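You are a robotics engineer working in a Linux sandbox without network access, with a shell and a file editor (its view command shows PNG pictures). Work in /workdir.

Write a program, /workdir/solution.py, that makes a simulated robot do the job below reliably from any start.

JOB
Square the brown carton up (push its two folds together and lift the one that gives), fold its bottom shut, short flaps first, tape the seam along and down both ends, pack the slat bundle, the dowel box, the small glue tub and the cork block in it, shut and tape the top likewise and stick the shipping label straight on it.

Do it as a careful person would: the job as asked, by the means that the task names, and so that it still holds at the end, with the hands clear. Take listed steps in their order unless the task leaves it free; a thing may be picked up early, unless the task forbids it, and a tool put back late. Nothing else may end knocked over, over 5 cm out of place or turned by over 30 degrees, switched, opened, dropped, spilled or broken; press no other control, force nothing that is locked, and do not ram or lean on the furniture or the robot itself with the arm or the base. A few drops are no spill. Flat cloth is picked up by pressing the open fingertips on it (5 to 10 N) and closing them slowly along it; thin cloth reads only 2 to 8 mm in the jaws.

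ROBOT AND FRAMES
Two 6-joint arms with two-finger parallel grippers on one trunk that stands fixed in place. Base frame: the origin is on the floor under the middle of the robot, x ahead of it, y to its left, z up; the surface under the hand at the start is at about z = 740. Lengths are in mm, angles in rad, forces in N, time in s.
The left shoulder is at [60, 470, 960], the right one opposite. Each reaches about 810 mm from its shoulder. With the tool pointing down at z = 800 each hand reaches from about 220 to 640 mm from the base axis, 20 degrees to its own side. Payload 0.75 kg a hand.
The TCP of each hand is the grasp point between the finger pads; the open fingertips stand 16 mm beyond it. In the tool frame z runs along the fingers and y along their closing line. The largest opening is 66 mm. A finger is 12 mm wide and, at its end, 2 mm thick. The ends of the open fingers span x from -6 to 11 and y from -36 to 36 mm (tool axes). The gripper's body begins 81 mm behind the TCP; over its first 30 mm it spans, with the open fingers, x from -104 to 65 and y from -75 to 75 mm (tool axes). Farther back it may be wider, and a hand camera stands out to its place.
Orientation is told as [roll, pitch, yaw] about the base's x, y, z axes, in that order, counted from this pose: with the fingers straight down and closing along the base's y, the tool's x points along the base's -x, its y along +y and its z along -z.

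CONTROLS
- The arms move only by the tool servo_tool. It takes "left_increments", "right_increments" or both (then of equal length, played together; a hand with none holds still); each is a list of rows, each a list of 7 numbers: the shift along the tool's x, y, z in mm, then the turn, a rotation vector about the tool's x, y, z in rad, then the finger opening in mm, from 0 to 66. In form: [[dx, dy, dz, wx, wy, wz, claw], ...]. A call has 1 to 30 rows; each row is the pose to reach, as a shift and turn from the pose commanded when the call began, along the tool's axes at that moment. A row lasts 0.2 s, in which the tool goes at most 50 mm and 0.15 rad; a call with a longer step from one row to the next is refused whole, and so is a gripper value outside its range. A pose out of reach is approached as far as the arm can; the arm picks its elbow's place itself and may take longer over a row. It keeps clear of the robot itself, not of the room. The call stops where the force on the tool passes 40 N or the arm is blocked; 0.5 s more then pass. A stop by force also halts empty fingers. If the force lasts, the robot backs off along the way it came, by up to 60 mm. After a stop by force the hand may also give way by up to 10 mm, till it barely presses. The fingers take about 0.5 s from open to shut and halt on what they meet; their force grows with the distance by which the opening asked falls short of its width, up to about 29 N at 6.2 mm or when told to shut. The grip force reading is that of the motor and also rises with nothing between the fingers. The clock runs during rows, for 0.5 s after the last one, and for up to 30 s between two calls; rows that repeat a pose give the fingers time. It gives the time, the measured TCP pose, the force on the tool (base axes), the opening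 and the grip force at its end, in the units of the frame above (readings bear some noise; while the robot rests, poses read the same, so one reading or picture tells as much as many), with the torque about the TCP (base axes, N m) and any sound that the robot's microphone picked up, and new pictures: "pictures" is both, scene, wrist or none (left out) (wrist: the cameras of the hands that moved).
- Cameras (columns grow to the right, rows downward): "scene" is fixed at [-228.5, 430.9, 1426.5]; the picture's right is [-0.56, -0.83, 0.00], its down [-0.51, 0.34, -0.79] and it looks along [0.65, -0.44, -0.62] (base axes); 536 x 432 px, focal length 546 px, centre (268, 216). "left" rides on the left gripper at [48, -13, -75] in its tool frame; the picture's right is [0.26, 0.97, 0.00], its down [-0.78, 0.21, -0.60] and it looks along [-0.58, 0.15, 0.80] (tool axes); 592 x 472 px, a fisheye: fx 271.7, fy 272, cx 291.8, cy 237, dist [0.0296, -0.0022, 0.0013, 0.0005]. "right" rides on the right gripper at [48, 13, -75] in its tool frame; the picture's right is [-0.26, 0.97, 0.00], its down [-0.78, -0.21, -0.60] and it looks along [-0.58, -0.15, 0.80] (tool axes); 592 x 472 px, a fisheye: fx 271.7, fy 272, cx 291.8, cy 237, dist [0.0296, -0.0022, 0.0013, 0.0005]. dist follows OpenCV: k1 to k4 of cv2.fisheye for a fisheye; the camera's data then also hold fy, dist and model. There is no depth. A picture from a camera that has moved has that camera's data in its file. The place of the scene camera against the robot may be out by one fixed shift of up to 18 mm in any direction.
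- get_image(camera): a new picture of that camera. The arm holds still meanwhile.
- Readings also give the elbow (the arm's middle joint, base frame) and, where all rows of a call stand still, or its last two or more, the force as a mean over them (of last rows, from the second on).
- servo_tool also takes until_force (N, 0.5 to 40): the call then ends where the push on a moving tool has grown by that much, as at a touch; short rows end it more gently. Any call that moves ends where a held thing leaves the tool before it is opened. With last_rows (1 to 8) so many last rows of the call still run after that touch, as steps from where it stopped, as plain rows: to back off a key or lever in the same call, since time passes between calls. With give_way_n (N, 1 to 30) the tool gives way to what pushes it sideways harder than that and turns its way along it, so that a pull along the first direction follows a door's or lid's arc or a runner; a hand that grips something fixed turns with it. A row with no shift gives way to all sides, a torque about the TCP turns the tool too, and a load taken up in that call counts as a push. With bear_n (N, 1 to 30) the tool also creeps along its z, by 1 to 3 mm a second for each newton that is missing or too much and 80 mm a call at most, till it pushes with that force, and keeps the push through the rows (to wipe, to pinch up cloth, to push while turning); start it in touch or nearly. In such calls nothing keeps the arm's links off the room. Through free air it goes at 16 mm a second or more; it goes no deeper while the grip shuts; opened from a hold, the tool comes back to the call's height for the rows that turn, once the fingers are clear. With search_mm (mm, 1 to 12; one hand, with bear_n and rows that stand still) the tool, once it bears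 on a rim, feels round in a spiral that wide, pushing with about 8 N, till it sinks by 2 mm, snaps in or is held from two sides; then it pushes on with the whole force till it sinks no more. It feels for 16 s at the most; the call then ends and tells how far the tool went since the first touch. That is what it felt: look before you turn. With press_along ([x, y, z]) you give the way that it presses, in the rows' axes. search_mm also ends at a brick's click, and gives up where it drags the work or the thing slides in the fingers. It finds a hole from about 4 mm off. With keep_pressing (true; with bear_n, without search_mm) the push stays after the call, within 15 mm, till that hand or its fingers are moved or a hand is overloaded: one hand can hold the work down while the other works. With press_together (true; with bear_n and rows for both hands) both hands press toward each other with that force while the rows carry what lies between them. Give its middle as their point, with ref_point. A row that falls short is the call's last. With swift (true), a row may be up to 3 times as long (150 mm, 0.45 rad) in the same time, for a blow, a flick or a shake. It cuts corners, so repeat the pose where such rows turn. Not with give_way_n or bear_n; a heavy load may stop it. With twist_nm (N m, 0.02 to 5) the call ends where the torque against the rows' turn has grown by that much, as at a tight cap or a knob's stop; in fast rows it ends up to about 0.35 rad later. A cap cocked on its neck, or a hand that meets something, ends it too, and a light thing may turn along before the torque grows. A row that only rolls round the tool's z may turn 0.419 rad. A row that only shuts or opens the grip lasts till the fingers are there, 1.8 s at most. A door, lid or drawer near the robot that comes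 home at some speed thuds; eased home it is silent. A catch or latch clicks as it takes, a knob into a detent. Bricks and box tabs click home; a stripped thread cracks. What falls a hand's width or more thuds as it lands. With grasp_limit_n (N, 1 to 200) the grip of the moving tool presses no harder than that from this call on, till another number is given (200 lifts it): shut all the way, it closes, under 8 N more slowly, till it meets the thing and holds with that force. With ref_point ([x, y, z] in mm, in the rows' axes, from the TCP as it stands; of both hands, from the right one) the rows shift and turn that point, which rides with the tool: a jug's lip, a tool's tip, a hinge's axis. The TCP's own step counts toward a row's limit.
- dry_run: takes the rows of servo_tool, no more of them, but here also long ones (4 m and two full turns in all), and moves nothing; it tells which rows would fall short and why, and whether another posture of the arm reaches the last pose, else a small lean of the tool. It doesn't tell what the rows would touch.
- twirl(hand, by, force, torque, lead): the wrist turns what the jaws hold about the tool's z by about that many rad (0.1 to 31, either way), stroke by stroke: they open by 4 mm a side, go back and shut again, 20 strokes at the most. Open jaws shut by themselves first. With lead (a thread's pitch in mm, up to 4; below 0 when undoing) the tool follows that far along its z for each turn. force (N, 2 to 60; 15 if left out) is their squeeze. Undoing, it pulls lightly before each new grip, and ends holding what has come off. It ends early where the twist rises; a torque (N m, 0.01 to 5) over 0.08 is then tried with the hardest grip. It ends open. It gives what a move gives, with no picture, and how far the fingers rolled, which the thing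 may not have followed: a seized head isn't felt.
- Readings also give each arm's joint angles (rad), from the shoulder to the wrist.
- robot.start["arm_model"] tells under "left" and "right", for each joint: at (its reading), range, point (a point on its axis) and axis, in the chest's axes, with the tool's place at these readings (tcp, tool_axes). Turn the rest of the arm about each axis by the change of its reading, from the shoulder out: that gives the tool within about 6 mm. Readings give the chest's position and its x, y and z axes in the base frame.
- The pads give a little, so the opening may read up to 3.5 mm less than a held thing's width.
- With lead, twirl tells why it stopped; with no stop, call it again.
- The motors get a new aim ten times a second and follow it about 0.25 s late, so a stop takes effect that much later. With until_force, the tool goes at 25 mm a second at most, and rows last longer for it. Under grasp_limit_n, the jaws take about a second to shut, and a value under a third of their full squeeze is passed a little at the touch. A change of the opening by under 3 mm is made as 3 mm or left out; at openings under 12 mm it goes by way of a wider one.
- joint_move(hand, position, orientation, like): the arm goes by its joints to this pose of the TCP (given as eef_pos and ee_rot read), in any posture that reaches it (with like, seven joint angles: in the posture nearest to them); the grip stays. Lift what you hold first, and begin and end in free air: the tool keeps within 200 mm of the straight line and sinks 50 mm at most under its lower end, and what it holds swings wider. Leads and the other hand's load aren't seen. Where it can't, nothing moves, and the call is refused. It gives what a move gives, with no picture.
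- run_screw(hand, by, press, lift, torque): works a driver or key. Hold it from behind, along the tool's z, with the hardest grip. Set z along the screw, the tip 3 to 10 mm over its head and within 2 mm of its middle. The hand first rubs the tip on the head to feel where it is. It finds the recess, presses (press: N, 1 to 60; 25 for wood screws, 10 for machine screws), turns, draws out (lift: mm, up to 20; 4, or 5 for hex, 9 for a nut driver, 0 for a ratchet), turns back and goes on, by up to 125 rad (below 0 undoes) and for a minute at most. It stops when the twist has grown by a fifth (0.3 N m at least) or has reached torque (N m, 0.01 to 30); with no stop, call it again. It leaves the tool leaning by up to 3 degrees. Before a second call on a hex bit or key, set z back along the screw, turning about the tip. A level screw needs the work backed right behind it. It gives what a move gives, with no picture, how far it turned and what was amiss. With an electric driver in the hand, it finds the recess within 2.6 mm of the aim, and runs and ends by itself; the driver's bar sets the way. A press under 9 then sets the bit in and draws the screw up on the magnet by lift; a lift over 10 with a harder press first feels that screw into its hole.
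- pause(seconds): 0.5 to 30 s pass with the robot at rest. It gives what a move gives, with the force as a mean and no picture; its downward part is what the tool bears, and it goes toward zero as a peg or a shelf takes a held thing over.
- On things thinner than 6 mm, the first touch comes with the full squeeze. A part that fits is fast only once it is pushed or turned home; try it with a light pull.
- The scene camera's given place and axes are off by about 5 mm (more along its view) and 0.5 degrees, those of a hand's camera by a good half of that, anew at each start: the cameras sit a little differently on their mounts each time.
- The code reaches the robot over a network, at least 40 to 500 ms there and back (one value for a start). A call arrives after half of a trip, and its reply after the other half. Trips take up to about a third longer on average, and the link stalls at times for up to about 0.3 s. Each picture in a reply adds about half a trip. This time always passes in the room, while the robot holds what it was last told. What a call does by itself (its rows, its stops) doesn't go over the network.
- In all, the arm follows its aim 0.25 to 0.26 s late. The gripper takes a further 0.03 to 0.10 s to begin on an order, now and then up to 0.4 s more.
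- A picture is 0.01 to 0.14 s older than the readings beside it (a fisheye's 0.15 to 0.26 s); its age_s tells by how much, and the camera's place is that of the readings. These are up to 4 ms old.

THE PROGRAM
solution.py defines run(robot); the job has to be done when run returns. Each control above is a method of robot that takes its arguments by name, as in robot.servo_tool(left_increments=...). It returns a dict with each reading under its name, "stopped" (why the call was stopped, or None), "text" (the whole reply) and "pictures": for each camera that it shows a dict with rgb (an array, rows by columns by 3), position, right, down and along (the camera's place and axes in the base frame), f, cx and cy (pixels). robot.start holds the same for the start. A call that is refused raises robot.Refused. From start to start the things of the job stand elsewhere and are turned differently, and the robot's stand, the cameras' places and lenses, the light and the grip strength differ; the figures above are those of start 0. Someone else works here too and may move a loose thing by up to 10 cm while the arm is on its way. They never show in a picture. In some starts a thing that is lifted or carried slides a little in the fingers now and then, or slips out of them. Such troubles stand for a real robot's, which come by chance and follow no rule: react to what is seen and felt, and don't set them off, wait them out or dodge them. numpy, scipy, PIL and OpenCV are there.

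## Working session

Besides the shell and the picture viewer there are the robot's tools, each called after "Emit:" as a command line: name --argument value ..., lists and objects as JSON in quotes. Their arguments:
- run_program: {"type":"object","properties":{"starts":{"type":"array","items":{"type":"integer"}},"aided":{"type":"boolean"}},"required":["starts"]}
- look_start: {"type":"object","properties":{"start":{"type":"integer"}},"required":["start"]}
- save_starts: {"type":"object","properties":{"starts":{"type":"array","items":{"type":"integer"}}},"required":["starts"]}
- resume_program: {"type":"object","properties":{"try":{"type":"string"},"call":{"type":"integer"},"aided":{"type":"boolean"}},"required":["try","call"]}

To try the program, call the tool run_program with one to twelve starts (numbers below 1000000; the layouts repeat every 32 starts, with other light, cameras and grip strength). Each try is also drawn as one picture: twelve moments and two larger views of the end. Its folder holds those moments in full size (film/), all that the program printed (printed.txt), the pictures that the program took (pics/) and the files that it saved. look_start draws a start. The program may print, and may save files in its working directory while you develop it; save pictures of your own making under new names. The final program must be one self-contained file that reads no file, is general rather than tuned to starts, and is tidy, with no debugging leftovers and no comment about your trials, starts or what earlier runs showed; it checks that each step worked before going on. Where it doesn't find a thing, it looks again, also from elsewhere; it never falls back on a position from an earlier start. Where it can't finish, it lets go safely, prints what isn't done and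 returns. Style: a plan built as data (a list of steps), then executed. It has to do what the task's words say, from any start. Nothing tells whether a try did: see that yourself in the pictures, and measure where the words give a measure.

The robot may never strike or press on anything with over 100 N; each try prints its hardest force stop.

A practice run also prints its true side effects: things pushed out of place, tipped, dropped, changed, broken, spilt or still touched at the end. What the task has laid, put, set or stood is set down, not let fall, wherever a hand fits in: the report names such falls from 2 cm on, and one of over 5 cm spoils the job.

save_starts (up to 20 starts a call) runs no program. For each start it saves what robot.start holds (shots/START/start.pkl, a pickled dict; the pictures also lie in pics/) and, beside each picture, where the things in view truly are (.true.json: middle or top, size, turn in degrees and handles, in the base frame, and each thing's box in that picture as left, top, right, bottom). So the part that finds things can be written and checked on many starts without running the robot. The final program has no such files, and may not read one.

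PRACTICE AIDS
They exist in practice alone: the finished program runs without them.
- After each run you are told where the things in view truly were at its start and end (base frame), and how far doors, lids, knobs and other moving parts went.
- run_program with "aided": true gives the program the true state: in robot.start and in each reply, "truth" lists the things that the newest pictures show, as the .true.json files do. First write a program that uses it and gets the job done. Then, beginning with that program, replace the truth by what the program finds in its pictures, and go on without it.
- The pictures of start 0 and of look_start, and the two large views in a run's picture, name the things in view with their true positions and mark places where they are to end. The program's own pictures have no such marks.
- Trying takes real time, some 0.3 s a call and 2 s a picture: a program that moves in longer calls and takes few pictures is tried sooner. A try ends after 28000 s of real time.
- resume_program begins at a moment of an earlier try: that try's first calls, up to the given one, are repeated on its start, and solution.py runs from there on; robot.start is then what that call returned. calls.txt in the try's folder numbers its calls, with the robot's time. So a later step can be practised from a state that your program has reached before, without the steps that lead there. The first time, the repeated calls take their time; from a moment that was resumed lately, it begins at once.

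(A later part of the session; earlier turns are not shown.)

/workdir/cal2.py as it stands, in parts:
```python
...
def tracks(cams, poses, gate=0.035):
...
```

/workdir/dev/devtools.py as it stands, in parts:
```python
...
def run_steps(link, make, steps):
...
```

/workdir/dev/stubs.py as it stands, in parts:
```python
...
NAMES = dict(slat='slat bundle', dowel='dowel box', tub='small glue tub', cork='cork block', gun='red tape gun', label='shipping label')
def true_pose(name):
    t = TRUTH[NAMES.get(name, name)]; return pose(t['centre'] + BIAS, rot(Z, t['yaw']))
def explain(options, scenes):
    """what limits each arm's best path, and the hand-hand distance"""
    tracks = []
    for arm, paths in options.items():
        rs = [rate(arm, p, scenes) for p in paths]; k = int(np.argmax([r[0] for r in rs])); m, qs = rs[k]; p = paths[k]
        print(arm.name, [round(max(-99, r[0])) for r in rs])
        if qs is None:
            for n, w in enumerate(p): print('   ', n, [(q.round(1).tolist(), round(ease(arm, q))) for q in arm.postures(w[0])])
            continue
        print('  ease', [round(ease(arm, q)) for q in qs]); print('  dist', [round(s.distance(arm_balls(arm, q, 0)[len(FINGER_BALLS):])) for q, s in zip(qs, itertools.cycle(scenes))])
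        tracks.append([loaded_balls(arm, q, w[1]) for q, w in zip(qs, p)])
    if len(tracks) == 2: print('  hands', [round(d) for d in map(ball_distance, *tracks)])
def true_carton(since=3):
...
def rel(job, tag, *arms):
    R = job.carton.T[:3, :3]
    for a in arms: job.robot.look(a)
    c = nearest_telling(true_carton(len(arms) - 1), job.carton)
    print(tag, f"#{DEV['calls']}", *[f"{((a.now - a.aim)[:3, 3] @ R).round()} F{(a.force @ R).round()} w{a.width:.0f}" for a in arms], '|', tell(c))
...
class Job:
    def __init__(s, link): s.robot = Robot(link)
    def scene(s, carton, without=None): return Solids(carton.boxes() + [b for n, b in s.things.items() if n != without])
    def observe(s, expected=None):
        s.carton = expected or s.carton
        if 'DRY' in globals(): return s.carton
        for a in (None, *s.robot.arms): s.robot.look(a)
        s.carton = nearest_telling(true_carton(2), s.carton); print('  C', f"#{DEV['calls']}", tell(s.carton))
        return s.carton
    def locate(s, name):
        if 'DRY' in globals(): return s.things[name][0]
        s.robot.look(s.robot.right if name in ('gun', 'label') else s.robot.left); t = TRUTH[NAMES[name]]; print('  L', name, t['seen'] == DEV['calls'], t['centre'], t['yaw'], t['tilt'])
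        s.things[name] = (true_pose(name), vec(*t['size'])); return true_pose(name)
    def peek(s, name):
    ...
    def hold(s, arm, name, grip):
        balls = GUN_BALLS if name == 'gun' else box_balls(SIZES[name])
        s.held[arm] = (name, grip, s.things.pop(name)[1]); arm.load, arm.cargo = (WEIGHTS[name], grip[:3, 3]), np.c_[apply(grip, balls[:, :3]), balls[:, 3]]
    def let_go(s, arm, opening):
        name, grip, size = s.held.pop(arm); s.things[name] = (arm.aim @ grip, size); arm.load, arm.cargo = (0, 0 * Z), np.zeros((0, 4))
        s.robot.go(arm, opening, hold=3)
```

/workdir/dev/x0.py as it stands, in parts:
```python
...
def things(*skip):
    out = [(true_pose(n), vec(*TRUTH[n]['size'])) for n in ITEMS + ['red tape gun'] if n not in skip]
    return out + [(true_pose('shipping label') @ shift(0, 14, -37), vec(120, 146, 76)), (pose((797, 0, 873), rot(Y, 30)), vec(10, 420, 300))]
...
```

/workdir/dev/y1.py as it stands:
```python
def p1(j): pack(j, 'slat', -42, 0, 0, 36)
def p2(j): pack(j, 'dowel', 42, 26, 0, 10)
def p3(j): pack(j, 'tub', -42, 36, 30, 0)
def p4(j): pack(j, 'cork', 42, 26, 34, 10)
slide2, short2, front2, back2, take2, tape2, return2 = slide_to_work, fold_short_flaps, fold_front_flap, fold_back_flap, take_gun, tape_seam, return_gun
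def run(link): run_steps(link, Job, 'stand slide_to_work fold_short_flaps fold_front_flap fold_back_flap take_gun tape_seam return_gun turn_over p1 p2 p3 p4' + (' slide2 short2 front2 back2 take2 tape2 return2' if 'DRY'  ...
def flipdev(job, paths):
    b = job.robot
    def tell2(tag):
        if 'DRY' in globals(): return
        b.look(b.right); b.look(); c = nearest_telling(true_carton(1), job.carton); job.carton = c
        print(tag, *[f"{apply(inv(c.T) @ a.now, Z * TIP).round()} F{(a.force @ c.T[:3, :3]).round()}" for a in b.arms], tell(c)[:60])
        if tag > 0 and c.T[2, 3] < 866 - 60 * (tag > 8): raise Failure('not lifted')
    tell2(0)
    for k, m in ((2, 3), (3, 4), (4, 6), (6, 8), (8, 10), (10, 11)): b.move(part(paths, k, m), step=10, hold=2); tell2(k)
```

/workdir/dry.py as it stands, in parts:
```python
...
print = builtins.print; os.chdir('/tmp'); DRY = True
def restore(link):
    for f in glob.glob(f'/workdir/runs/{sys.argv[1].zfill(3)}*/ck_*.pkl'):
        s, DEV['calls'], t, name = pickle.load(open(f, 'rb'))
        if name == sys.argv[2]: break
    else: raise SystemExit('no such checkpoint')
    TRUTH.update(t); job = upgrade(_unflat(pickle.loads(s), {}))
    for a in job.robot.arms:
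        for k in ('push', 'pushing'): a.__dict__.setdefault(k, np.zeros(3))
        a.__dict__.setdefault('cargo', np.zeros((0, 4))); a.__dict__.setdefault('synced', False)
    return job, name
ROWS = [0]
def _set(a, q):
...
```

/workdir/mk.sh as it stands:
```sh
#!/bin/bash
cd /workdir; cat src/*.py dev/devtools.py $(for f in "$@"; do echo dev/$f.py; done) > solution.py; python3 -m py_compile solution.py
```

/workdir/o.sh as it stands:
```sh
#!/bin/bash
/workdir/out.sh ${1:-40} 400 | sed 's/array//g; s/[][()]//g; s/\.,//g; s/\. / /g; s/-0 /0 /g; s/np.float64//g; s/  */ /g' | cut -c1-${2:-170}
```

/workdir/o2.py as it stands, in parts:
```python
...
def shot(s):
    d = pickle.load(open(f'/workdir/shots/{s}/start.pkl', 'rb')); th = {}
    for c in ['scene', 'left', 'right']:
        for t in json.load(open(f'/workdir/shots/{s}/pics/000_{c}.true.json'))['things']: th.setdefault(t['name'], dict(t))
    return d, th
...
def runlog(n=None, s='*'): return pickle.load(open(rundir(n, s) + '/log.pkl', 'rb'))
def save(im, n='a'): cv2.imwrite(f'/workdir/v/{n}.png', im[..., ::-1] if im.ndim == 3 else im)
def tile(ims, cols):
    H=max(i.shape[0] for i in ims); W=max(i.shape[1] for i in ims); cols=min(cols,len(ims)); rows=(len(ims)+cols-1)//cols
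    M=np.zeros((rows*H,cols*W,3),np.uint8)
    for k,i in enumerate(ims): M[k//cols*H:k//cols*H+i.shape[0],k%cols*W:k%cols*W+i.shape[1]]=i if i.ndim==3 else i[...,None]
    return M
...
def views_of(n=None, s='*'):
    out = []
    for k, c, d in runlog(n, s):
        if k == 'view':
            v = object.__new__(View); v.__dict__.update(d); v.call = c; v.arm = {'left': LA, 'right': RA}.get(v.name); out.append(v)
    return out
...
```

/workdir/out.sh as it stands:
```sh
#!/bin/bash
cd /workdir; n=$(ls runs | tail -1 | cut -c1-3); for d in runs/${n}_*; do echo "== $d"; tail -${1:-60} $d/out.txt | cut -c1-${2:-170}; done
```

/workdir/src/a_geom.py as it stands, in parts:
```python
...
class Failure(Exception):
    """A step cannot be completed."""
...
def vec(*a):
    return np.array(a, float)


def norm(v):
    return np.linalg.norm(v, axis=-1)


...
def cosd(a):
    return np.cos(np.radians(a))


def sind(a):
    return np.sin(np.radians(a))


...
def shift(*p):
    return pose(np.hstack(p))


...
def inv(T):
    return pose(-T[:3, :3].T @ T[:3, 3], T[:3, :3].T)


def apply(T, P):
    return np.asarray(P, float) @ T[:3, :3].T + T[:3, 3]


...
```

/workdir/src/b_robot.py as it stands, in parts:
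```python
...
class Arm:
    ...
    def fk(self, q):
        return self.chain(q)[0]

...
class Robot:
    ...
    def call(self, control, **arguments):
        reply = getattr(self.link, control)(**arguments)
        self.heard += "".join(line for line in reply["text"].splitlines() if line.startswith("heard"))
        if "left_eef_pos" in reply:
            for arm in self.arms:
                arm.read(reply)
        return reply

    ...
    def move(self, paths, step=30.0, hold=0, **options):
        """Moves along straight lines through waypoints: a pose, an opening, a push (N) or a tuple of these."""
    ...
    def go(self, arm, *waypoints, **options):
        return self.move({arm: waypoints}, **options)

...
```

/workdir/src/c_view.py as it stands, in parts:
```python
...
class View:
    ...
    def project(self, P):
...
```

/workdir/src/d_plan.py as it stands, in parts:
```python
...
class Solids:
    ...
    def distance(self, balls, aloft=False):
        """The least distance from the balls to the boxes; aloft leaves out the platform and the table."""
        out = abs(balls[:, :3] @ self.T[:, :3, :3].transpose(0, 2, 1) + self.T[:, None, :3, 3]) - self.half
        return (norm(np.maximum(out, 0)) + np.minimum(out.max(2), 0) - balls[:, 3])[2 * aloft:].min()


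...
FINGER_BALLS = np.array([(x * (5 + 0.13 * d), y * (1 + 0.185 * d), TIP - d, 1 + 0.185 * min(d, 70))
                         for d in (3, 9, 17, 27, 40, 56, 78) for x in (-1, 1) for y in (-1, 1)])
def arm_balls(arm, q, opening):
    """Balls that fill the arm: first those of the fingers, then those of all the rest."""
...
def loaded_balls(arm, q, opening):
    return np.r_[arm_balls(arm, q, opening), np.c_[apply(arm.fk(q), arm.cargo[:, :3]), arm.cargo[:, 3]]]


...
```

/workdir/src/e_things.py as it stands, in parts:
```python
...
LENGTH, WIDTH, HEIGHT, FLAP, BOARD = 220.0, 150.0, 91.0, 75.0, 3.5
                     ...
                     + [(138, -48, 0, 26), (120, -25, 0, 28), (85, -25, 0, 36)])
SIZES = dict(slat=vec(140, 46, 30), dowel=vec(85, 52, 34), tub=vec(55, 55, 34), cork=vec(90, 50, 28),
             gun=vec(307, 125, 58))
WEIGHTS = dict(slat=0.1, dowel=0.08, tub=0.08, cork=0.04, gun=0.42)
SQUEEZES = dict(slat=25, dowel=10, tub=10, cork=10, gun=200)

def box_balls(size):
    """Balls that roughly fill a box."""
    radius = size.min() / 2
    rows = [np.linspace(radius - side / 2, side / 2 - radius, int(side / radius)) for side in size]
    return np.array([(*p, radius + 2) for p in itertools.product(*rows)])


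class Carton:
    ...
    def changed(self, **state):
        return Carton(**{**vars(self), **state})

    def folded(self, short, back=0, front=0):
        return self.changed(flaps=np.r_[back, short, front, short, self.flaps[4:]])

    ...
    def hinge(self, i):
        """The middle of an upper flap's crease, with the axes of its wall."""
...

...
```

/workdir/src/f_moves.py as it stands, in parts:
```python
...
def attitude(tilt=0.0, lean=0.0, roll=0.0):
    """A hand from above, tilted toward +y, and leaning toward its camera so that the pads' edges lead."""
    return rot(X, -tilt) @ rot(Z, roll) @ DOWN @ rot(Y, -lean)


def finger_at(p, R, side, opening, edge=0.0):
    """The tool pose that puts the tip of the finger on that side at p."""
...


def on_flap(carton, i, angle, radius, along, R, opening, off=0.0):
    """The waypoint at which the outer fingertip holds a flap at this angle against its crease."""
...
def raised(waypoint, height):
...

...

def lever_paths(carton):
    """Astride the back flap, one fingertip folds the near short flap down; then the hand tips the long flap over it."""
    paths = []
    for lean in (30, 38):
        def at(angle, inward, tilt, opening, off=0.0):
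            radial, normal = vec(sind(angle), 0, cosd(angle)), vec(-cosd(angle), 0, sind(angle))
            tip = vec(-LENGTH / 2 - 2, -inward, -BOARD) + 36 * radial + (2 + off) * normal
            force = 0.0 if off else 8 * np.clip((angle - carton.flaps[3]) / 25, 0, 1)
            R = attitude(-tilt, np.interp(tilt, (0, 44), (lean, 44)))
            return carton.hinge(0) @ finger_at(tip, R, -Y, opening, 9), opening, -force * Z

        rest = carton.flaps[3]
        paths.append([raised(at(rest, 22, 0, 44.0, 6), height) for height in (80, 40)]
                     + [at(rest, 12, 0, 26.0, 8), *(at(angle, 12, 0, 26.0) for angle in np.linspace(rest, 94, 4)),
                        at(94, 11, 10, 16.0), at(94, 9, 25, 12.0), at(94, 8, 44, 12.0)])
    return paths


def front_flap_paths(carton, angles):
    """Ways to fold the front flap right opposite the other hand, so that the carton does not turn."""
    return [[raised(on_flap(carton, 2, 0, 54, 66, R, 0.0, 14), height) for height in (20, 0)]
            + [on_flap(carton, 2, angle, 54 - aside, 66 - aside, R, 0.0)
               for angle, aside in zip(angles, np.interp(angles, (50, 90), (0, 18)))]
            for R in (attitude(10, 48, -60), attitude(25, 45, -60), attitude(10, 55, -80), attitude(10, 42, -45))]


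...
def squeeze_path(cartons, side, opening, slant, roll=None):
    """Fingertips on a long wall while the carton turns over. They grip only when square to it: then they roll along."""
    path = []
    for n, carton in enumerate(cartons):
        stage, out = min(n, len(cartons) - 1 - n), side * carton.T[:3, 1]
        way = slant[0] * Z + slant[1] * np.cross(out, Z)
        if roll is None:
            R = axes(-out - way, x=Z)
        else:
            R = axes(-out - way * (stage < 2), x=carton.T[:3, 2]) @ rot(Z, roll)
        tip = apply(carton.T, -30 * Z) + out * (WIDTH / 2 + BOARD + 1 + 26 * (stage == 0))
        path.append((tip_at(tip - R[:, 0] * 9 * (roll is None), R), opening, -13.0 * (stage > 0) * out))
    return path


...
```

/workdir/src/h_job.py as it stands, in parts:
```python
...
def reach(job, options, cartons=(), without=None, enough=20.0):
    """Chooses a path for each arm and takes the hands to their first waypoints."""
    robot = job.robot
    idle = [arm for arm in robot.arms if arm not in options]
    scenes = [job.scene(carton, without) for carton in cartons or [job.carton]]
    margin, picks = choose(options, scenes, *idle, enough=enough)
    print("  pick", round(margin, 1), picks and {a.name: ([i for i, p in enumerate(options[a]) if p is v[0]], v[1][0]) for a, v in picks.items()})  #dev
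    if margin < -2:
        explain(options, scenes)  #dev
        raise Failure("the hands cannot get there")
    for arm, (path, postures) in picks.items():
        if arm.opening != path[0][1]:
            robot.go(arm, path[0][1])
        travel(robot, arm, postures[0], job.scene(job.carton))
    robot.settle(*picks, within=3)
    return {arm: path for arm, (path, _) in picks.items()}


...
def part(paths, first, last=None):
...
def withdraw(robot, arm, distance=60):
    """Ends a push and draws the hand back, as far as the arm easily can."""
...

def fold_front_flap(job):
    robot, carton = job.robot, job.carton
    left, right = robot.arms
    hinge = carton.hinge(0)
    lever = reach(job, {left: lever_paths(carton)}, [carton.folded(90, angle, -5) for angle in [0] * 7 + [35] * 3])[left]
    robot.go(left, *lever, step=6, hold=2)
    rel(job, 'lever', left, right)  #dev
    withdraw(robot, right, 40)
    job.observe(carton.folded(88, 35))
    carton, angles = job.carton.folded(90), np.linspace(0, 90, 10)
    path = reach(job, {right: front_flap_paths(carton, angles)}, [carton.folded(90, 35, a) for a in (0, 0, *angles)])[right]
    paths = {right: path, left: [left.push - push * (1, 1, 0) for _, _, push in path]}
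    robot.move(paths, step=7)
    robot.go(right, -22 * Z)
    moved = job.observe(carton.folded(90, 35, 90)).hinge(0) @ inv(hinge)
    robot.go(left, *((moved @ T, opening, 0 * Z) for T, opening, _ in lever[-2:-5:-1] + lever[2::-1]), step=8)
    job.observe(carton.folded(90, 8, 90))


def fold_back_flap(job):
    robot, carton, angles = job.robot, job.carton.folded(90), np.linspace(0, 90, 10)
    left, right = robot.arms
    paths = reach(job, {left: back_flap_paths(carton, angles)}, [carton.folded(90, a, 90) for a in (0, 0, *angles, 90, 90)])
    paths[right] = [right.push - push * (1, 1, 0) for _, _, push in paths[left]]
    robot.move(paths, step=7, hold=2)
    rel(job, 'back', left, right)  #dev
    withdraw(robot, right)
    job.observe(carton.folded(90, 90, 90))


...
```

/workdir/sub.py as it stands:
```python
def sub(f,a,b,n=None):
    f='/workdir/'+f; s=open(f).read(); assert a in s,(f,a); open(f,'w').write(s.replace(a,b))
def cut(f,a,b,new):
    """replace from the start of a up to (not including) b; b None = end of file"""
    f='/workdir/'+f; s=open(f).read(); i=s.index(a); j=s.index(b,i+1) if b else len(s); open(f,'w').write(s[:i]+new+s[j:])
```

```bash
cd /workdir && cat > /tmp/e.py <<'EOF'
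from sub import *
sub('src/e_things.py','''def box_balls''','''def boxes_of(name, T):
    """The boxes that a thing at this pose fills."""
    return [(T @ shift(*middle), vec(*size)) for middle, size in SHAPES.get(name) or [((0, 0, 0), SIZES[name])]]


def box_balls''')
sub('src/e_things.py','''SIZES = dict(slat=vec(140, 46, 30), dowel=vec(85, 52, 34), tub=vec(55, 55, 34), cork=vec(90, 50, 28),
             gun=vec(307, 125, 58))
''','''SIZES = dict(slat=vec(140, 46, 30), dowel=vec(85, 52, 34), tub=vec(55, 55, 34), cork=vec(90, 50, 28))
SHAPES = dict(gun=[((67, 0, 0), (174, 126, 58)), ((-88, -17, 0), (131, 22, 28))],
              label=[((0, 14, -37), (120, 146, 76))], leaflet=[((0, 0, 0), (10, 420, 300))])
''')
sub('dev/stubs.py',"[b for n, b in s.things.items() if n != without]","[b for n, T in s.things.items() if n != without for b in boxes_of(n, T)]")
sub('dev/stubs.py',"s.things[name] = (true_pose(name), vec(*t['size']));","s.things[name] = true_pose(name);")
sub('dev/stubs.py',"s.things.pop(name)[1])","s.things.pop(name))")
sub('dev/stubs.py',"s.things[name] = (arm.aim @ grip, size)","s.things[name] = arm.aim @ grip")
sub('dev/stubs.py',"""    return job
class""","""    if 'feeder' in job.things: job.things = {**{k: v[0] for k, v in job.things.items() if k in NAMES}, 'label': true_pose('label'), 'leaflet': job.things['card'][0]}
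    return job
class""")
sub('dev/stubs.py',"""        tracks.append([loaded""","""        d, n, B = min((s.distance(b[None]), n, tuple(b)) for n, (q, s) in enumerate(zip(qs, itertools.cycle(scenes))) for b in arm_balls(arm, q, 0)[len(FINGER_BALLS):]); print('  ball', n, np.round(B), apply(inv(arm.fk(qs[n])), B[:3]).round())
        tracks.append([loaded""")
sub('src/f_moves.py',"+ 1 + 26 * (stage == 0))","+ 1) + (16 * out + 25 * Z) * (stage == 0)")
EOF
./py /tmp/e.py; ./mk.sh stubs y1 && python3 dry.py 71 return_gun 2>&1 | cut -c1-190 | head -12
```

```text
  pick 9.5 {'left': ([0], array([0.58, 1.04, 0.83, 0.98, 1.4 , 1.33])), 'right': ([6], array([0.71, 0.56, 2.6 , 2.86, 1.47, 1.83]))}
ok turn_over 40.8
Traceback (most recent call last):
  File "solution.py", line 1202, in run_steps
  File "solution.py", line 1274, in p1
  File "solution.py", line 1115, in pack
  File "solution.py", line 1104, in bring_near
  File "solution.py", line 1098, in margin
  File "solution.py", line 582, in choose
  File "solution.py", line 564, in rate
  File "solution.py", line 224, in postures
IndexError: too many indices for array: array is 1-dimensional, but 2 were indexed
```

```bash
cd /workdir && sed -i 's/return s.things\[name\]\[0\]/return s.things[name]/' dev/stubs.py; ./mk.sh stubs y1 && python3 dry.py 71 return_gun 2>&1 | cut -c1-50 | head -16 | tr '\n' ';'
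```

```text
  pick 9.5 {'left': ([0], array([0.58, 1.04, 0.83,;ok turn_over 40.8;  pick 10.0 {'left': ([0], array([ 0.24,  0.54,  1;  pick -0.5 {'left': ([0], array([ 1.02,  0.86,  0;ok p1 80.4;  pick 10.0 {'left': ([0], array([ 0.22,  0.25,  2;  pick 3.2 {'left': ([0], array([ 0.78,  0.67,  0.;ok p2 117.8;  pick 1.1 {'left': ([168], array([0.65, 1.03, 0.6;  pick 6.0 {'left': ([0], array([ 0.78,  0.53,  1.;ok p3 149.8;  pick 9.9 {'left': ([1], array([ 0.34,  0.94,  0.;  pick 5.5 {'left': ([0], array([ 0.78,  0.68,  0.;ok p4 176.2;  pick 19.9 {'right': ([2], array([ 0.97,  0.61,  ;ok slide2 195.4;
```

Emit:
resume_program --try "071_start15" --call 222 --aided true

```text
start 15: the program ran to its end; ended at 643 s after 169 calls; force stops 0; side effects: none; picture: runs/074_start15/film.png
truly, at the start (base frame, mm): brown carton middle [433.0, 75.0, 742.0], turned -90.0 degrees; slat bundle middle [451.0, 364.0, 755.0], turned -178.0 degrees; brown carton inside top [393.0, 75.0, 818.0], turned -90.0 degrees; dowel box middle [431.0, 476.0, 757.0], turned 71.0 degrees; small glue tub middle [609.0, 54.0, 757.0], turned 3.0 degrees; cork block middle [610.0, 206.0, 754.0], turned 98.0 degrees; shipping label middle [493.0, -445.0, 815.0], turned -90.0 degrees; brown carton back bottom flap middle [349.0, -75.0, 751.0], turned to 0.0 degrees (shut 90.0, open 0.0); brown carton back wall middle [433.0, -75.0, 751.0], turned to 178.0 degrees (shut 90.0, open 0.0); brown carton left wall middle [433.0, 110.0, 748.0], turned to 2.0 degrees (shut 90.0, open 0.0); brown carton left top flap middle [513.0, 110.0, 748.0], turned to 0.0 degrees (shut 90.0, open 0.0); brown carton left bottom flap middle [353.0, 110.0, 748.0], turned to 0.0 degrees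 (shut 90.0, open 0.0); brown carton front bottom flap middle [349.0, 75.0, 742.0], turned to 0.0 degrees (shut 90.0, open 0.0); brown carton back top flap middle [517.0, -75.0, 751.0], turned to 0.0 degrees (shut 90.0, open 0.0); brown carton front top flap middle [517.0, 75.0, 742.0], turned to 0.0 degrees (shut 90.0, open 0.0); red tape gun middle [462.0, -291.0, 769.0], turned 10.0 degrees
truly, at the end (base frame, mm): brown carton middle [355.0, -30.0, 787.0], turned 153.0 degrees; slat bundle middle [350.0, 57.0, 762.0], turned -116.0 degrees; brown carton inside top [390.0, 38.0, 748.0], turned 153.0 degrees; dowel box middle [413.0, -8.0, 764.0], turned -116.0 degrees; small glue tub middle [328.0, 26.0, 794.0], turned -112.0 degrees; cork block middle [414.0, -7.0, 795.0], turned 63.0 degrees; shipping label middle [493.0, -445.0, 815.0], turned -90.0 degrees; brown carton left top flap middle [487.0, -11.0, 867.0], turned to 0.0 degrees (shut 90.0, open 0.0); brown carton front top flap middle [355.0, -30.0, 871.0], turned to 0.8 degrees (shut 90.0, open 0.0); brown carton back top flap middle [419.0, 110.0, 871.0], turned to 0.0 degrees (shut 90.0, open 0.0); brown carton right top flap middle [287.0, 90.0, 867.0], turned to -0.0 degrees (shut 90.0, open 0.0); brown carton left wall middle [487.0, -11.0, 787.0], turned to 87.4 degrees (shut 90.0, open 0.0); brown carton back wall middle [419.0, 110.0, 787.0], turned to 92.6 degrees (shut 90.0, open 0.0); brown carton left bottom flap middle [452.0, 5.0, 746.0], turned to 89.8 degrees (shut 90.0, open 0.0); brown carton front bottom flap middle [372.0, 4.0, 742.0], turned to 90.2 degrees (shut 90.0, open 0.0); brown carton back bottom flap middle [401.0, 76.0, 742.0], turned to 90.1 degrees (shut 90.0, open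 0.0)
truly, parts that move: brown carton back bottom flap turns from 90 (shut) to 0 (open) degrees: 0 at the start, 0 to 90.3 on the way, 90.1 at the end; brown carton back wall turns from 90 (shut) to 0 (open) degrees: 178 at the start, 92.6 to 178 on the way, 92.6 at the end; brown carton left wall turns from 90 (shut) to 0 (open) degrees: 2 at the start, 2 to 87.4 on the way, 87.4 at the end; brown carton left top flap turns from 90 (shut) to 0 (open) degrees: 0 at the start, 0 to 0 on the way, 0 at the end; brown carton left bottom flap turns from 90 (shut) to 0 (open) degrees: 0 at the start, 0 to 89.9 on the way, 89.8 at the end; brown carton front bottom flap turns from 90 (shut) to 0 (open) degrees: 0 at the start, 0 to 90.2 on the way, 90.2 at the end; brown carton back top flap turns from 90 (shut) to 0 (open) degrees: 0 at the start, 0 to 0.6 on the way, 0 at the end; brown carton front top flap turns from 90 (shut) to 0 (open) degrees: 0 at the start, 0 to 1.6 on the way, 0.8 at the end
```

```bash
cd /workdir && ./o.sh 80 150 | grep -v '^ L'
```

```text
== runs/074_start15
restored 071_start15/ck_400.8_374.pkl return_gun 0.2
 C #225 389 -73 863 yaw -32.7 z 0 0 1 corner 87.4 90 90 90 90 1 0 2 0.
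 pick 9.7 {'left': 0, 0.57, 1.01, 0.88, 0.98, 1.39, 1.31, 'right': 6, 0.7 , 0.55, 2.58, 2.84, 1.44, 1.83}
0 0 84 -38 F-3 13 2 0 -81 -29 F -2 -17 3 389 -72 863 yaw -32.9 z 0 0 1 corner 87.4 90 90.
2 -1 84 -35 F15 12 -3 0 -79 -29 F -2 -15 -8 394 -58 910 yaw -30.1 z 0.01 0.02 1 corner 87.4 9
3 0 84 -34 F12 11 -3 1 -79 -29 F -3 -13 -6 417 0 956 yaw -23.4 z 0.01 0.01 1 corner 87.4 9
4 -4 84 -30 F 4 11 -8 0 -79 -30 F -5 -12 -3 396 11 942 yaw -20.1 z -0.79 0.35 0.5 corner 87.4
6 -2 84 -23 F-6 11 -6 -1 -79 -30 F -4 -12 3 397 10 915 yaw 152.3 z -0.8 0.34 -0.5 corner 87.4
8 4 84 -20 F-8 11 2 -2 -79 -29 F 0 -12 3 420 1 903 yaw 155.8 z 0 -0.01 -1 corner 87.4
10 2 85 -25 F-1 11 -1 -2 -79 -29 F 1 -17 -5 385 26 837 yaw 154.3 z 0 -0.01 -1 corner 87.4
down #254 3 0 1 F 7 12 -3 w0 1 0 -2 F 1 -20 -7 w32 | 385 30 790 yaw 154.3 z 0 -0.01 -1 corner 87.4 90 90 90 90 0 0 1 0.
 C #258 386 31 789 yaw -26.1 z 0 0 1 corner 92.6 0 0 1 0 90 90 90 90.
CK turn_over call 258 t=445
 pick 10.0 {'left': 0, 0.24, 0.54, 1.59, 0.12, 1.43, -2.91}
grip #272 l 423 357 770 err 1.1 -0.5 -1.6 -0.3 -0.2 -0.4 F -6 1 2 w 45.3 24.3
 C #276 386 31 789 yaw -26.1 z 0 0 1 corner 92.6 0 0 1 0 90 90 90 90.
 pick -0.4 {'left': 0, 1.02, 0.83, 0.62, 0 , 1.86, -1.01}
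down #283 l 338 21 785 err 1.2 -1.2 1.9 -0.2 -0.5 -0.2 F 1 0 2 w 45.3 24.4
 P slat True -39 3 -17 -90 7
 P slat True -41 3 -25 -90 0
CK p1 call 287 t=494
 pick 10.0 {'left': 0, 0.22, 0.25, 2.07, -0.59, 0.86, 1.85}
grip #301 l 432 475 777 err 0 0.7 1.2 0.2 -0.4 -0.2 F 4 0 1 w 50.8 9.0
 C #305 387 35 789 yaw -27.0 z 0 0 1 corner 92.6 0 0 1 0 90 90 90 90.
 pick 3.3 {'left': 0, 0.78, 0.65, 0.98, 0.39, 1.27, -1.37}
down #310 l 408 -10 787 err -1.1 -1.1 -0.5 0.1 0.1 0 F 0 0 2 w 50.8 8.7
 P dowel True 42 -30 -20 -89 8
 P dowel True 44 -30 -23 -89 0
CK p2 call 314 t=538
 pick 9.6 {'left': 34, 0.53, 0.96, 0.93, 0.66, 0.71, -0.8 }
grip #332 l 604 62 773 err -0.7 2.4 0.8 0 0 0 F 3 -2 0 w 52.4 9.0
 pick 10.0 {'left': 0, 0.41, 0.2 , 2.33, -1.25, 0.73, 2.22}
down #338 l 421 452 776 err -0.8 0 1.2 0.1 0.1 -0.1 F -4 1 4 w 52.4 9.4
 P tub True -163 399 -27 131 9
 pick 10.0 {'left': 0, 0.24, 0.36, 1.89, -0.43, 1.14, 2.27}
grip #348 l 423 458 775 err -1.6 -0.4 -0.5 -0.1 0.2 -0.1 F -1 0 4 w 53.8 9.4
 C #352 387 35 789 yaw -27.0 z 0 0 1 corner 92.6 0 0 1 0 90 90 90 90.
 pick 6.1 {'left': 0, 0.78, 0.52, 1.22, 0.46, 1.41, -1.31}
down #358 l 336 27 818 err -2.2 -0.3 0 -0.2 -0.1 -0.1 F 1 -1 1 w 53.8 9.3
 P tub True -43 -39 12 -85 8
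 P tub True -46 -39 8 -85 0
CK p3 call 362 t=609
 pick 9.9 {'left': 1, 0.34, 0.94, 0.84, 0.42, 1.18, -1.22}
grip #377 l 609 198 769 err -1.8 -0.2 -0.5 0.1 0.6 0.3 F 9 -3 0 w 49.5 8.3
 C #381 387 35 789 yaw -26.9 z 0 0 1 corner 92.6 0 0 1 0 90 90 90 90.
 pick 5.5 {'left': 0, 0.78, 0.66, 0.99, 0.4 , 1.25, -1.38}
down #387 l 410 -10 816 err 0.3 -0.8 1 -0.4 -0.2 0 F 2 -2 2 w 49.5 8.4
 P cork True 43 -30 15 90 8
 P cork True 45 -30 8 90 0
CK p4 call 391 t=643
```

```bash
cd /workdir; ./py -c "
from sub import *
sub('src/h_job.py','''    flipdev(job, paths)  #dev
    robot.move(part(paths, -2, -1), step=8, hold=2)
    rel(job, 'down', *robot.arms)  #dev
''','''    robot.move(part(paths, 2, -1), step=10, hold=2)
''')
cut('dev/y1.py','def run',None,'''def run(link): run_steps(link, Job, 'stand slide_to_work fold_short_flaps fold_front_flap fold_back_flap take_gun tape_seam return_gun turn_over p1 p2 p3 p4 slide2 short2 front2 back2 take2 tape2 return2')
''')
"; ./mk.sh stubs y1; python3 dry.py 74 p4 | cut -c1-60 | tr '\n' ';'; rm -f v/a.png; cat > /tmp/t.py <<'EOF'
from o2 import *
ims=[]
for n in (8,71,74):
  for v in views_of(n):
    P=vec(470,-450,815); u=v.project(P); d=norm(P-v.eye)
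    if v.arm and d<480 and 60<u[0]<530 and 50<u[1]<400: 
        im=cv2.getRectSubPix(v.rgb,(int(60000/d),)*2,tuple(map(float,u))); ims.append((d,label(cv2.resize(im,(330,330),interpolation=cv2.INTER_CUBIC),f'{n}/{v.call} {d:.0f}')))
print(len(ims)); save(tile([i for d,i in sorted(ims,key=lambda x:x[0])[:6]],3))
th=shot(15)[1]; print(th['shipping label'], th.get('label feeder'))
for k,c,d in runlog(71):
    if k=='view': t=d['truth']
print(t.get('label feeder'))
EOF
./py /tmp/t.py; ls v
```

```text
  pick 19.9 {'right': ([2], array([ 0.98,  0.63,  0.99,  0. ;ok slide2 19.2;  pick 6.3 {'left': ([0], array([ 1.23,  0.47,  1.38, -0.37,;ok short2 37.8;  pick 16.3 {'left': ([0], array([ 1.04,  0.3 ,  1.61, -0.32;  pick 19.5 {'right': ([1], array([ 0.71,  0.15,  2.47, -0.9;ok front2 76.4;  pick 17.1 {'left': ([0], array([0.79, 0.59, 1.13, 0.38, 1.;ok back2 92.4;  pick 10.0 {'right': ([0], array([ 0.54,  0.06,  2.39, -1.7;ok take2 107.4;  pick 20.0 {'right': ([0], array([ 0.53,  0.31,  1.65,  0.4;  pick 20.0 {'left': ([0], array([ 0.69,  0.88,  0.96,  0.8 ;ok tape2 177.8;  pick 10.0 {'right': ([0], array([ 0.54,  0.06,  2.39, -1.7;ok return2 206.4;9
{'name': 'shipping label', 'centre': [493.0, -445.0, 815.0], 'size': [76.0, 114.0, 0.0], 'yaw': -90.0, 'tilt': 0, 'foot_top_z': [814.0, 816.0], 'box': [323, 74, 356, 87]} None
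{'name': 'label feeder', 'centre': [519.0, -445.0, 777.0], 'size': [120.0, 118.0, 75.0], 'yaw': -90.0, 'tilt': 0, 'foot_top_z': [740.0, 815.0], 'seen': 226}
a.png
all0.png
all1.png
ba15.pkl
ba24.pkl
cal15.pkl
cal24.pkl
m15.pkl
m24.pkl
```

Emit:
resume_program --try "074_start15" --call 391 --aided true

```text
start 15: the program ran to its end; ended at 829 s after 99 calls; force stops 0; side effects: pk carton back is still touched; pk carton right top is still touched; pk gun is still touched; pk gun does not stay where it was left; picture: runs/075_start15/film.png
truly, at the start (base frame, mm): brown carton middle [433.0, 75.0, 742.0], turned -90.0 degrees; slat bundle middle [451.0, 364.0, 755.0], turned -178.0 degrees; brown carton inside top [393.0, 75.0, 818.0], turned -90.0 degrees; dowel box middle [431.0, 476.0, 757.0], turned 71.0 degrees; small glue tub middle [609.0, 54.0, 757.0], turned 3.0 degrees; cork block middle [610.0, 206.0, 754.0], turned 98.0 degrees; shipping label middle [493.0, -445.0, 815.0], turned -90.0 degrees; brown carton back bottom flap middle [349.0, -75.0, 751.0], turned to 0.0 degrees (shut 90.0, open 0.0); brown carton back wall middle [433.0, -75.0, 751.0], turned to 178.0 degrees (shut 90.0, open 0.0); brown carton left wall middle [433.0, 110.0, 748.0], turned to 2.0 degrees (shut 90.0, open 0.0); brown carton left top flap middle [513.0, 110.0, 748.0], turned to 0.0 degrees (shut 90.0, open 0.0); brown carton left bottom flap middle [353.0, 110.0, 748.0], turned to 0.0 degrees (shut 90.0, open 0.0); brown carton front bottom flap middle [349.0, 75.0, 742.0], turned to 0.0 degrees (shut 90.0, open 0.0); brown carton back top flap middle [517.0, -75.0, 751.0], turned to 0.0 degrees (shut 90.0, open 0.0); brown carton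 front top flap middle [517.0, 75.0, 742.0], turned to 0.0 degrees (shut 90.0, open 0.0); red tape gun middle [462.0, -291.0, 769.0], turned 10.0 degrees
truly, at the end (base frame, mm): brown carton middle [374.0, -154.0, 787.0], turned 163.0 degrees; slat bundle middle [353.0, -71.0, 762.0], turned -106.0 degrees; small glue tub middle [337.0, -105.0, 794.0], turned -102.0 degrees; cork block middle [428.0, -121.0, 795.0], turned 73.0 degrees; shipping label middle [493.0, -445.0, 815.0], turned -90.0 degrees; brown carton right top flap middle [322.0, -57.0, 821.0], turned to 102.3 degrees (shut 90.0, open 0.0); brown carton back top flap middle [411.0, -11.0, 871.0], turned to 9.0 degrees (shut 90.0, open 0.0); red tape gun middle [578.0, -122.0, 918.0], turned -3.0 degrees; brown carton back wall middle [412.0, -5.0, 787.0], turned to 92.2 degrees (shut 90.0, open 0.0); brown carton right wall middle [286.0, -47.0, 787.0], turned to 87.8 degrees (shut 90.0, open 0.0); brown carton right bottom flap middle [323.0, -57.0, 745.0], turned to 89.7 degrees (shut 90.0, open 0.0); brown carton left top flap middle [468.0, -103.0, 848.0], turned to 60.2 degrees (shut 90.0, open 0.0); brown carton front top flap middle [374.0, -153.0, 871.0], turned to 1.5 degrees (shut 90.0, open 0.0); brown carton left wall middle [500.0, -111.0, 787.0], turned to 87.8 degrees (shut 90.0, open 0.0); brown carton left bottom flap middle [463.0, -102.0, 745.0], turned to 89.7 degrees (shut 90.0, open 0.0); leaflet middle [797.0, 0.0, 873.0], turned -90.0 degrees
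truly, parts that move: brown carton back bottom flap turns from 90 (shut) to 0 (open) degrees: 0 at the start, 0 to 90.3 on the way, 90 at the end; brown carton back wall turns from 90 (shut) to 0 (open) degrees: 178 at the start, 92.1 to 178 on the way, 92.2 at the end; brown carton left wall turns from 90 (shut) to 0 (open) degrees: 2 at the start, 2 to 87.9 on the way, 87.8 at the end; brown carton left top flap turns from 90 (shut) to 0 (open) degrees: 0 at the start, 0 to 96.6 on the way, 60.2 at the end; brown carton left bottom flap turns from 90 (shut) to 0 (open) degrees: 0 at the start, 0 to 89.9 on the way, 89.7 at the end; brown carton front bottom flap turns from 90 (shut) to 0 (open) degrees: 0 at the start, 0 to 90.2 on the way, 90 at the end; brown carton back top flap turns from 90 (shut) to 0 (open) degrees: 0 at the start, 0 to 36.3 on the way, 9 at the end; brown carton front top flap turns from 90 (shut) to 0 (open) degrees: 0 at the start, -0.9 to 1.7 on the way, 1.5 at the end
```

```bash
cd /workdir && ./o.sh 80 150 | grep -v '^ L'
```

```text
== runs/075_start15
restored 074_start15/ck_642.6_380.pkl p4 0.0
 pick 19.9 {'right': 2, 0.98, 0.63, 0.99, 0 , 1.52, -1.69}
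 C #407 392 -68 790 yaw -32.3 z 0 0 1 corner 92.6 0 0 -1 0 90 90 90 90.
CK slide2 call 407 t=668
 pick 6.3 {'left': 0, 1.23, 0.49, 1.35, -0.37, 1.1 , 2.4 , 'right': 1, 0.53, 0.81, 0.78, 0.4 , 1.62, -0.45}
 C #419 393 -68 789 yaw -31.9 z 0 0 1 corner 92.6 0 95 -1 57 90 90 90 90.
CK short2 call 419 t=704
 pick 16.3 {'left': 0, 1.05, 0.3 , 1.61, -0.34, 0.79, 0.68}
lever #426 4 8 2 F-4 6 7 w12 0 -3 -3 F0 0 3 w28 | 392 -67 789 yaw -32.1 z 0 0 1 corner 92.6 33 97 -1 93 90 90 90 90.
 C #430 392 -67 789 yaw -32.1 z 0 0 1 corner 92.6 33 81 -1 93 90 90 90 90.
 pick 19.5 {'right': 1, 0.68, 0.16, 2.47, -0.98, -0.83, 0.23}
 C #441 420 -40 789 yaw -21.3 z 0 0 1 corner 92.1 36 83 2 94 90 90 90 90.
 ! 442 stopped in row 4 left hand: the held thing left the tool; the commanded pose is now the measured one 'stopped in row 4 left hand: the held thin
 C #448 419 -38 789 yaw -20.7 z 0 0 1 corner 92.1 13 69 2 86 90 90 90 90.
CK front2 call 448 t=748
 pick 20.0 {'left': 0, 0.77, 0.48, 1.32, 0.38, 1.21, 0.3 }
back #455 34 54 -1 F 8 13 13 w32 -7 -20 -32 F -2 -10 3 w0 | 427 -61 789 yaw -29.0 z 0 0 1 corner 92.1 9 60 1 90 90 90 90 90.
 C #459 409 -75 789 yaw -19.4 z 0 0 1 corner 92.1 9 60 2 101 90 90 90 90.
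CK back2 call 459 t=765
 pick 10.0 {'right': 0, 0.56, 0.04, 2.41, -1.71, 0.32, -1.09}
grip #475 r 424 -318 774 err 0.5 -1.2 -0.2 -0.3 0.1 -0.1 F -2 -1 0 w 21.6 31.7
CK take2 call 476 t=786
 pick 20.0 {'right': 0, 0.47, 0.49, 1.37, 0.65, 0.72, -1.19}
126, -10, 8, -11 -17 13 0 21.9 
126, 42, 8, -11 -19 12 0 21.9 
145, -10, 8 3 0 -1 21.6 
126, -10, 8, -15 -24 16 -1 22.3 
126, 42, 8, -15 -27 18 -1 22.5 
145, -10, 8 -2 1 0 21.6 
126, -10, 8, -19 -29 18 1 22.3 
126, 42, 8, -19 -38 23 -1 22.8 
145, -10, 8 0 1 0 21.6 
FAILURE tape2 the tape does not stick
```

View /workdir/v/a.png

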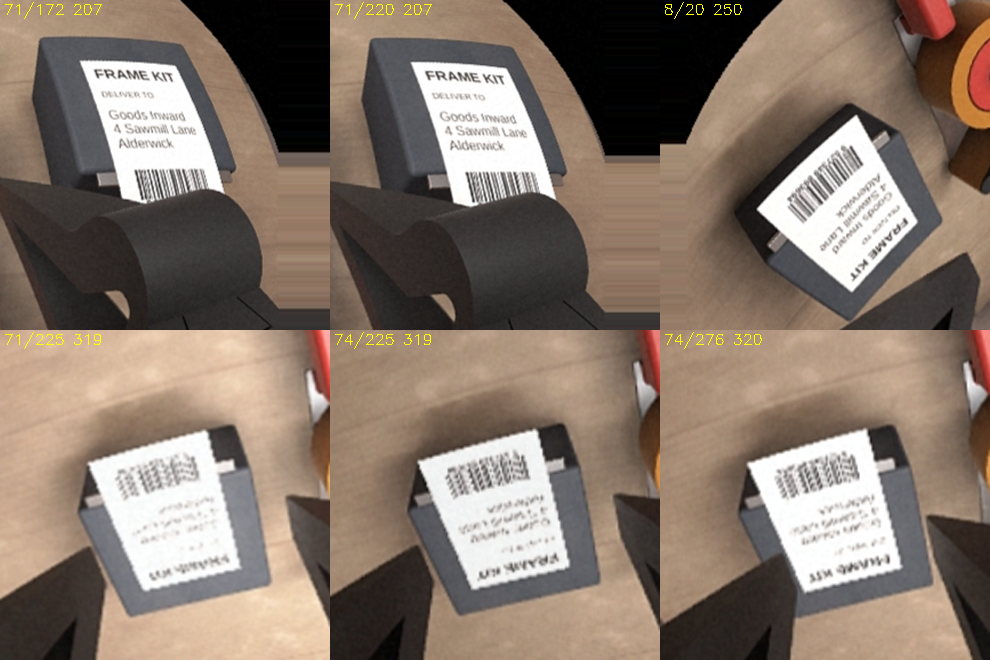

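```bash
cd /workdir; cat > /tmp/e.py <<'EOF'
from sub import *
cut('src/f_moves.py','def lever_paths','def front_flap_paths','''def lever_paths(carton, i):
    """Astride a long flap, one fingertip folds the near short flap down; then the hand tips the long flap over it."""
    paths, side, rest = [], 1 - i, carton.flaps[3]
    for leans in ((30, 44), (38, 44)) if i == 0 else ((22, 22), (30, 22), (30, 30), (22, 12)):
        def at(angle, inward, tilt, opening, off=0.0):
            radial, normal = vec(sind(angle), 0, cosd(angle)), vec(-cosd(angle), 0, sind(angle))
            tip = vec(-LENGTH / 2 - 2, -inward, -BOARD) + 36 * radial + (2 + off) * normal
            force = 0.0 if off else 8 * np.clip((angle - rest) / 25, 0, 1)
            R = attitude(-tilt, np.interp(tilt, (0, 44), leans), 90 * i)
            return carton.hinge(i) @ finger_at(tip * (side, 1, 1), R, -Y, opening, 9), opening, -force * Z

        paths.append([raised(at(rest, 22, 0, 44.0, 6), height) for height in (80, 40)]
                     + [at(rest, 12, 0, 26.0, 8), *(at(angle, 12, 0, 26.0) for angle in np.linspace(rest, 94, 4)),
                        at(94, 11, 10, 16.0), at(94, 9, 25, 12.0), at(94, 8, 44 + 3 * i, 12.0)])
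    return paths


''')
cut('src/h_job.py','def fold_front_flap','def fold_back_flap','''def lever(job, i):
    """Tips a long flap over the short ones with the left hand; gives a function that takes the hand away again."""
    robot, carton, left = job.robot, job.carton, job.robot.left
    cartons = [carton.folded(90, *(angle, -5)[::1 - i]) for angle in [0] * 7 + [35] * 3]
    path = reach(job, {left: lever_paths(carton, i)}, cartons)[left]
    robot.go(left, *path, step=6, hold=2)
    rel(job, 'lever', left, robot.right)  #dev

    def leave():
        moved = job.carton.hinge(i) @ inv(carton.hinge(i))
        robot.go(left, *((moved @ T, opening, 0 * Z) for T, opening, _ in path[-2:-5:-1] + path[2::-1]), step=8)

    return leave


def tuck_front_flap(job):
    """Bends the front flap a little over the far short flap, which would else rise into its way."""
    leave = lever(job, 2)
    job.robot.call("pause", seconds=15)
    job.observe(job.carton.folded(94, 0, 38))
    leave()
    job.observe(job.carton.changed(flaps=np.r_[0, 94, 12, 66, job.carton.flaps[4:]]))


def fold_front_flap(job):
    robot, angles = job.robot, np.linspace(job.carton.flaps[2], 90, 10)
    left, right = robot.arms
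    leave = lever(job, 0)
    withdraw(robot, right, 40)
    carton = job.observe(job.carton.folded(88, 33, angles[0]))
    cartons = [carton.folded(90, 35, angle) for angle in (0, 0, *angles)]
    path = reach(job, {right: front_flap_paths(carton, angles)}, cartons)[right]
    robot.move({right: path, left: [left.push - push * (1, 1, 0) for _, _, push in path]}, step=7)
    robot.go(right, -22 * Z)
    if job.observe(carton.folded(90, 35, 90)).flaps[2] < 80:
        raise Failure("the front flap does not go down")
    leave()
    job.observe(job.carton.folded(90, 10, 90))


''')
sub('src/f_moves.py','raised(on_flap(carton, 2, 0, 54, 66,','raised(on_flap(carton, 2, angles[0], 54, 66,')
EOF
./py /tmp/e.py; sed -i 's/short2 front2/short2 tuck_front_flap front2/' dev/y1.py; ./mk.sh stubs y1; python3 dry.py 75 short2 | cut -c1-150 | head -12
```

```text
  pick 0.4 {'left': ([2], array([ 1.31,  0.64,  1.05, -0.39,  1.09,  0.87]))}
ok tuck_front_flap 23.2
  pick 16.3 {'left': ([0], array([ 1.05,  0.32,  1.6 , -0.34,  0.79,  0.68]))}
  pick 19.5 {'right': ([1], array([ 0.69,  0.17,  2.42, -1.  , -0.81,  0.27]))}
ok front2 57.0
  pick 19.5 {'left': ([0], array([0.8 , 0.58, 1.15, 0.38, 1.33, 0.17]))}
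ok back2 73.0
  pick 10.0 {'right': ([0], array([ 0.54,  0.06,  2.39, -1.71,  0.31, -1.11]))}
ok take2 88.0
  pick 20.0 {'right': ([0], array([ 0.52,  0.32,  1.64,  0.51,  0.5 , -0.91]))}
  pick 20.0 {'left': ([0], array([ 0.7 ,  0.88,  0.96,  0.8 ,  1.28, -1.66]))}
ok tape2 158.0
```

```bash
cd /workdir && cat > /tmp/e.py <<'EOF'
from sub import *
sub('src/h_job.py','''    if margin < -2:
        explain(options, scenes)  #dev
''','''    if margin < float(os.environ.get('EX', -2)): explain(options, scenes, *idle)  #dev
    if margin < -2:
''')
sub('dev/stubs.py','def explain(options, scenes):','def explain(options, scenes, idle=None):')
sub('dev/stubs.py',"    if len(tracks) == 2:","    if idle and tracks: tracks.append([loaded_balls(idle, idle.q, idle.width)] * len(tracks[0]))\n    if len(tracks) == 2:")
EOF
./py /tmp/e.py; ./mk.sh stubs y1; EX=5 python3 dry.py 75 short2 | cut -c1-150 | head -7
```

```text
  pick 0.4 {'left': ([2], array([ 1.31,  0.64,  1.05, -0.39,  1.09,  0.87]))}
left [-2, -2, 1, -2]
  ease [44, 49, 46, 45, 45, 44, 43, 30, 13, 15]
  dist [93, 65, 45, 37, 30, 23, 16, 24, 21, 1]
  ball 9 [333.  46. 867.  12.] [ -20.   64. -112.]
  hands [99, 105, 91, 85, 79, 75, 73, 61, 57, 66]
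ok tuck_front_flap 23.2
```

```bash
cd /workdir && sed -i 's/44 + 3 \* i, 12.0/44 + i, 12.0/; s/((22, 22), (30, 22), (30, 30), (22, 12))/((30, 30), (22, 22), (36, 38))/' src/f_moves.py; ./mk.sh stubs y1; EX=12 python3 dry.py 75 short2 | cut -c1-150 | head -7
```

```text
  pick 5.0 {'left': ([0], array([ 1.31,  0.64,  1.05, -0.39,  1.09,  0.87]))}
left [5, 2, -99]
  ease [44, 49, 46, 45, 45, 44, 43, 30, 13, 11]
  dist [93, 65, 45, 37, 30, 23, 16, 24, 21, 5]
  ball 9 [331.  43. 876.  12.] [ -20.   64. -112.]
  hands [99, 105, 91, 85, 79, 75, 73, 61, 57, 61]
ok tuck_front_flap 22.0
```

Emit:
resume_program --try "075_start15" --call 419 --aided true

```text
start 15: the program ran to its end; ended at 820 s after 67 calls; force stops 0; side effects: pk carton back top is still touched; pk carton front top is still touched; pk gun is still touched; picture: runs/076_start15/film.png
truly, at the start (base frame, mm): brown carton middle [433.0, 75.0, 742.0], turned -90.0 degrees; slat bundle middle [451.0, 364.0, 755.0], turned -178.0 degrees; brown carton inside top [393.0, 75.0, 818.0], turned -90.0 degrees; dowel box middle [431.0, 476.0, 757.0], turned 71.0 degrees; small glue tub middle [609.0, 54.0, 757.0], turned 3.0 degrees; cork block middle [610.0, 206.0, 754.0], turned 98.0 degrees; shipping label middle [493.0, -445.0, 815.0], turned -90.0 degrees; brown carton back bottom flap middle [349.0, -75.0, 751.0], turned to 0.0 degrees (shut 90.0, open 0.0); brown carton back wall middle [433.0, -75.0, 751.0], turned to 178.0 degrees (shut 90.0, open 0.0); brown carton left wall middle [433.0, 110.0, 748.0], turned to 2.0 degrees (shut 90.0, open 0.0); brown carton left top flap middle [513.0, 110.0, 748.0], turned to 0.0 degrees (shut 90.0, open 0.0); brown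 carton left bottom flap middle [353.0, 110.0, 748.0], turned to 0.0 degrees (shut 90.0, open 0.0); brown carton front bottom flap middle [349.0, 75.0, 742.0], turned to 0.0 degrees (shut 90.0, open 0.0); brown carton back top flap middle [517.0, -75.0, 751.0], turned to 0.0 degrees (shut 90.0, open 0.0); brown carton front top flap middle [517.0, 75.0, 742.0], turned to 0.0 degrees (shut 90.0, open 0.0); red tape gun middle [462.0, -291.0, 769.0], turned 10.0 degrees
truly, at the end (base frame, mm): brown carton middle [352.0, -125.0, 787.0], turned 146.0 degrees; shipping label middle [493.0, -445.0, 815.0], turned -90.0 degrees; brown carton right top flap middle [331.0, -17.0, 829.0], turned to 90.0 degrees (shut 90.0, open 0.0); red tape gun middle [471.0, -280.0, 882.0], turned 3.0 degrees; brown carton right wall middle [298.0, 3.0, 787.0], turned to 87.7 degrees (shut 90.0, open 0.0); brown carton back top flap middle [411.0, -25.0, 833.0], turned to 90.3 degrees (shut 90.0, open 0.0); brown carton front top flap middle [373.0, -93.0, 833.0], turned to 90.3 degrees (shut 90.0, open 0.0); brown carton back wall middle [432.0, 7.0, 787.0], turned to 92.3 degrees (shut 90.0, open 0.0); brown carton left top flap middle [452.0, -101.0, 829.0], turned to 90.0 degrees (shut 90.0, open 0.0); brown carton left wall middle [485.0, -121.0, 787.0], turned to 87.7 degrees (shut 90.0, open 0.0); label feeder middle [519.0, -445.0, 777.0], turned -90.0 degrees
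truly, parts that move: brown carton back bottom flap turns from 90 (shut) to 0 (open) degrees: 0 at the start, 0 to 90.1 on the way, 90 at the end; brown carton back wall turns from 90 (shut) to 0 (open) degrees: 178 at the start, 92.3 to 178 on the way, 92.3 at the end; brown carton left wall turns from 90 (shut) to 0 (open) degrees: 2 at the start, 2 to 87.7 on the way, 87.7 at the end; brown carton left top flap turns from 90 (shut) to 0 (open) degrees: 0 at the start, 0 to 97.9 on the way, 90 at the end; brown carton left bottom flap turns from 90 (shut) to 0 (open) degrees: 0 at the start, 0 to 89.8 on the way, 89.7 at the end; brown carton front bottom flap turns from 90 (shut) to 0 (open) degrees: 0 at the start, 0 to 90.2 on the way, 90 at the end; brown carton back top flap turns from 90 (shut) to 0 (open) degrees: 0 at the start, 0 to 90.3 on the way, 90.3 at the end; brown carton front top flap turns from 90 (shut) to 0 (open) degrees: 0 at the start, -0.9 to 90.3 on the way, 90.3 at the end
```

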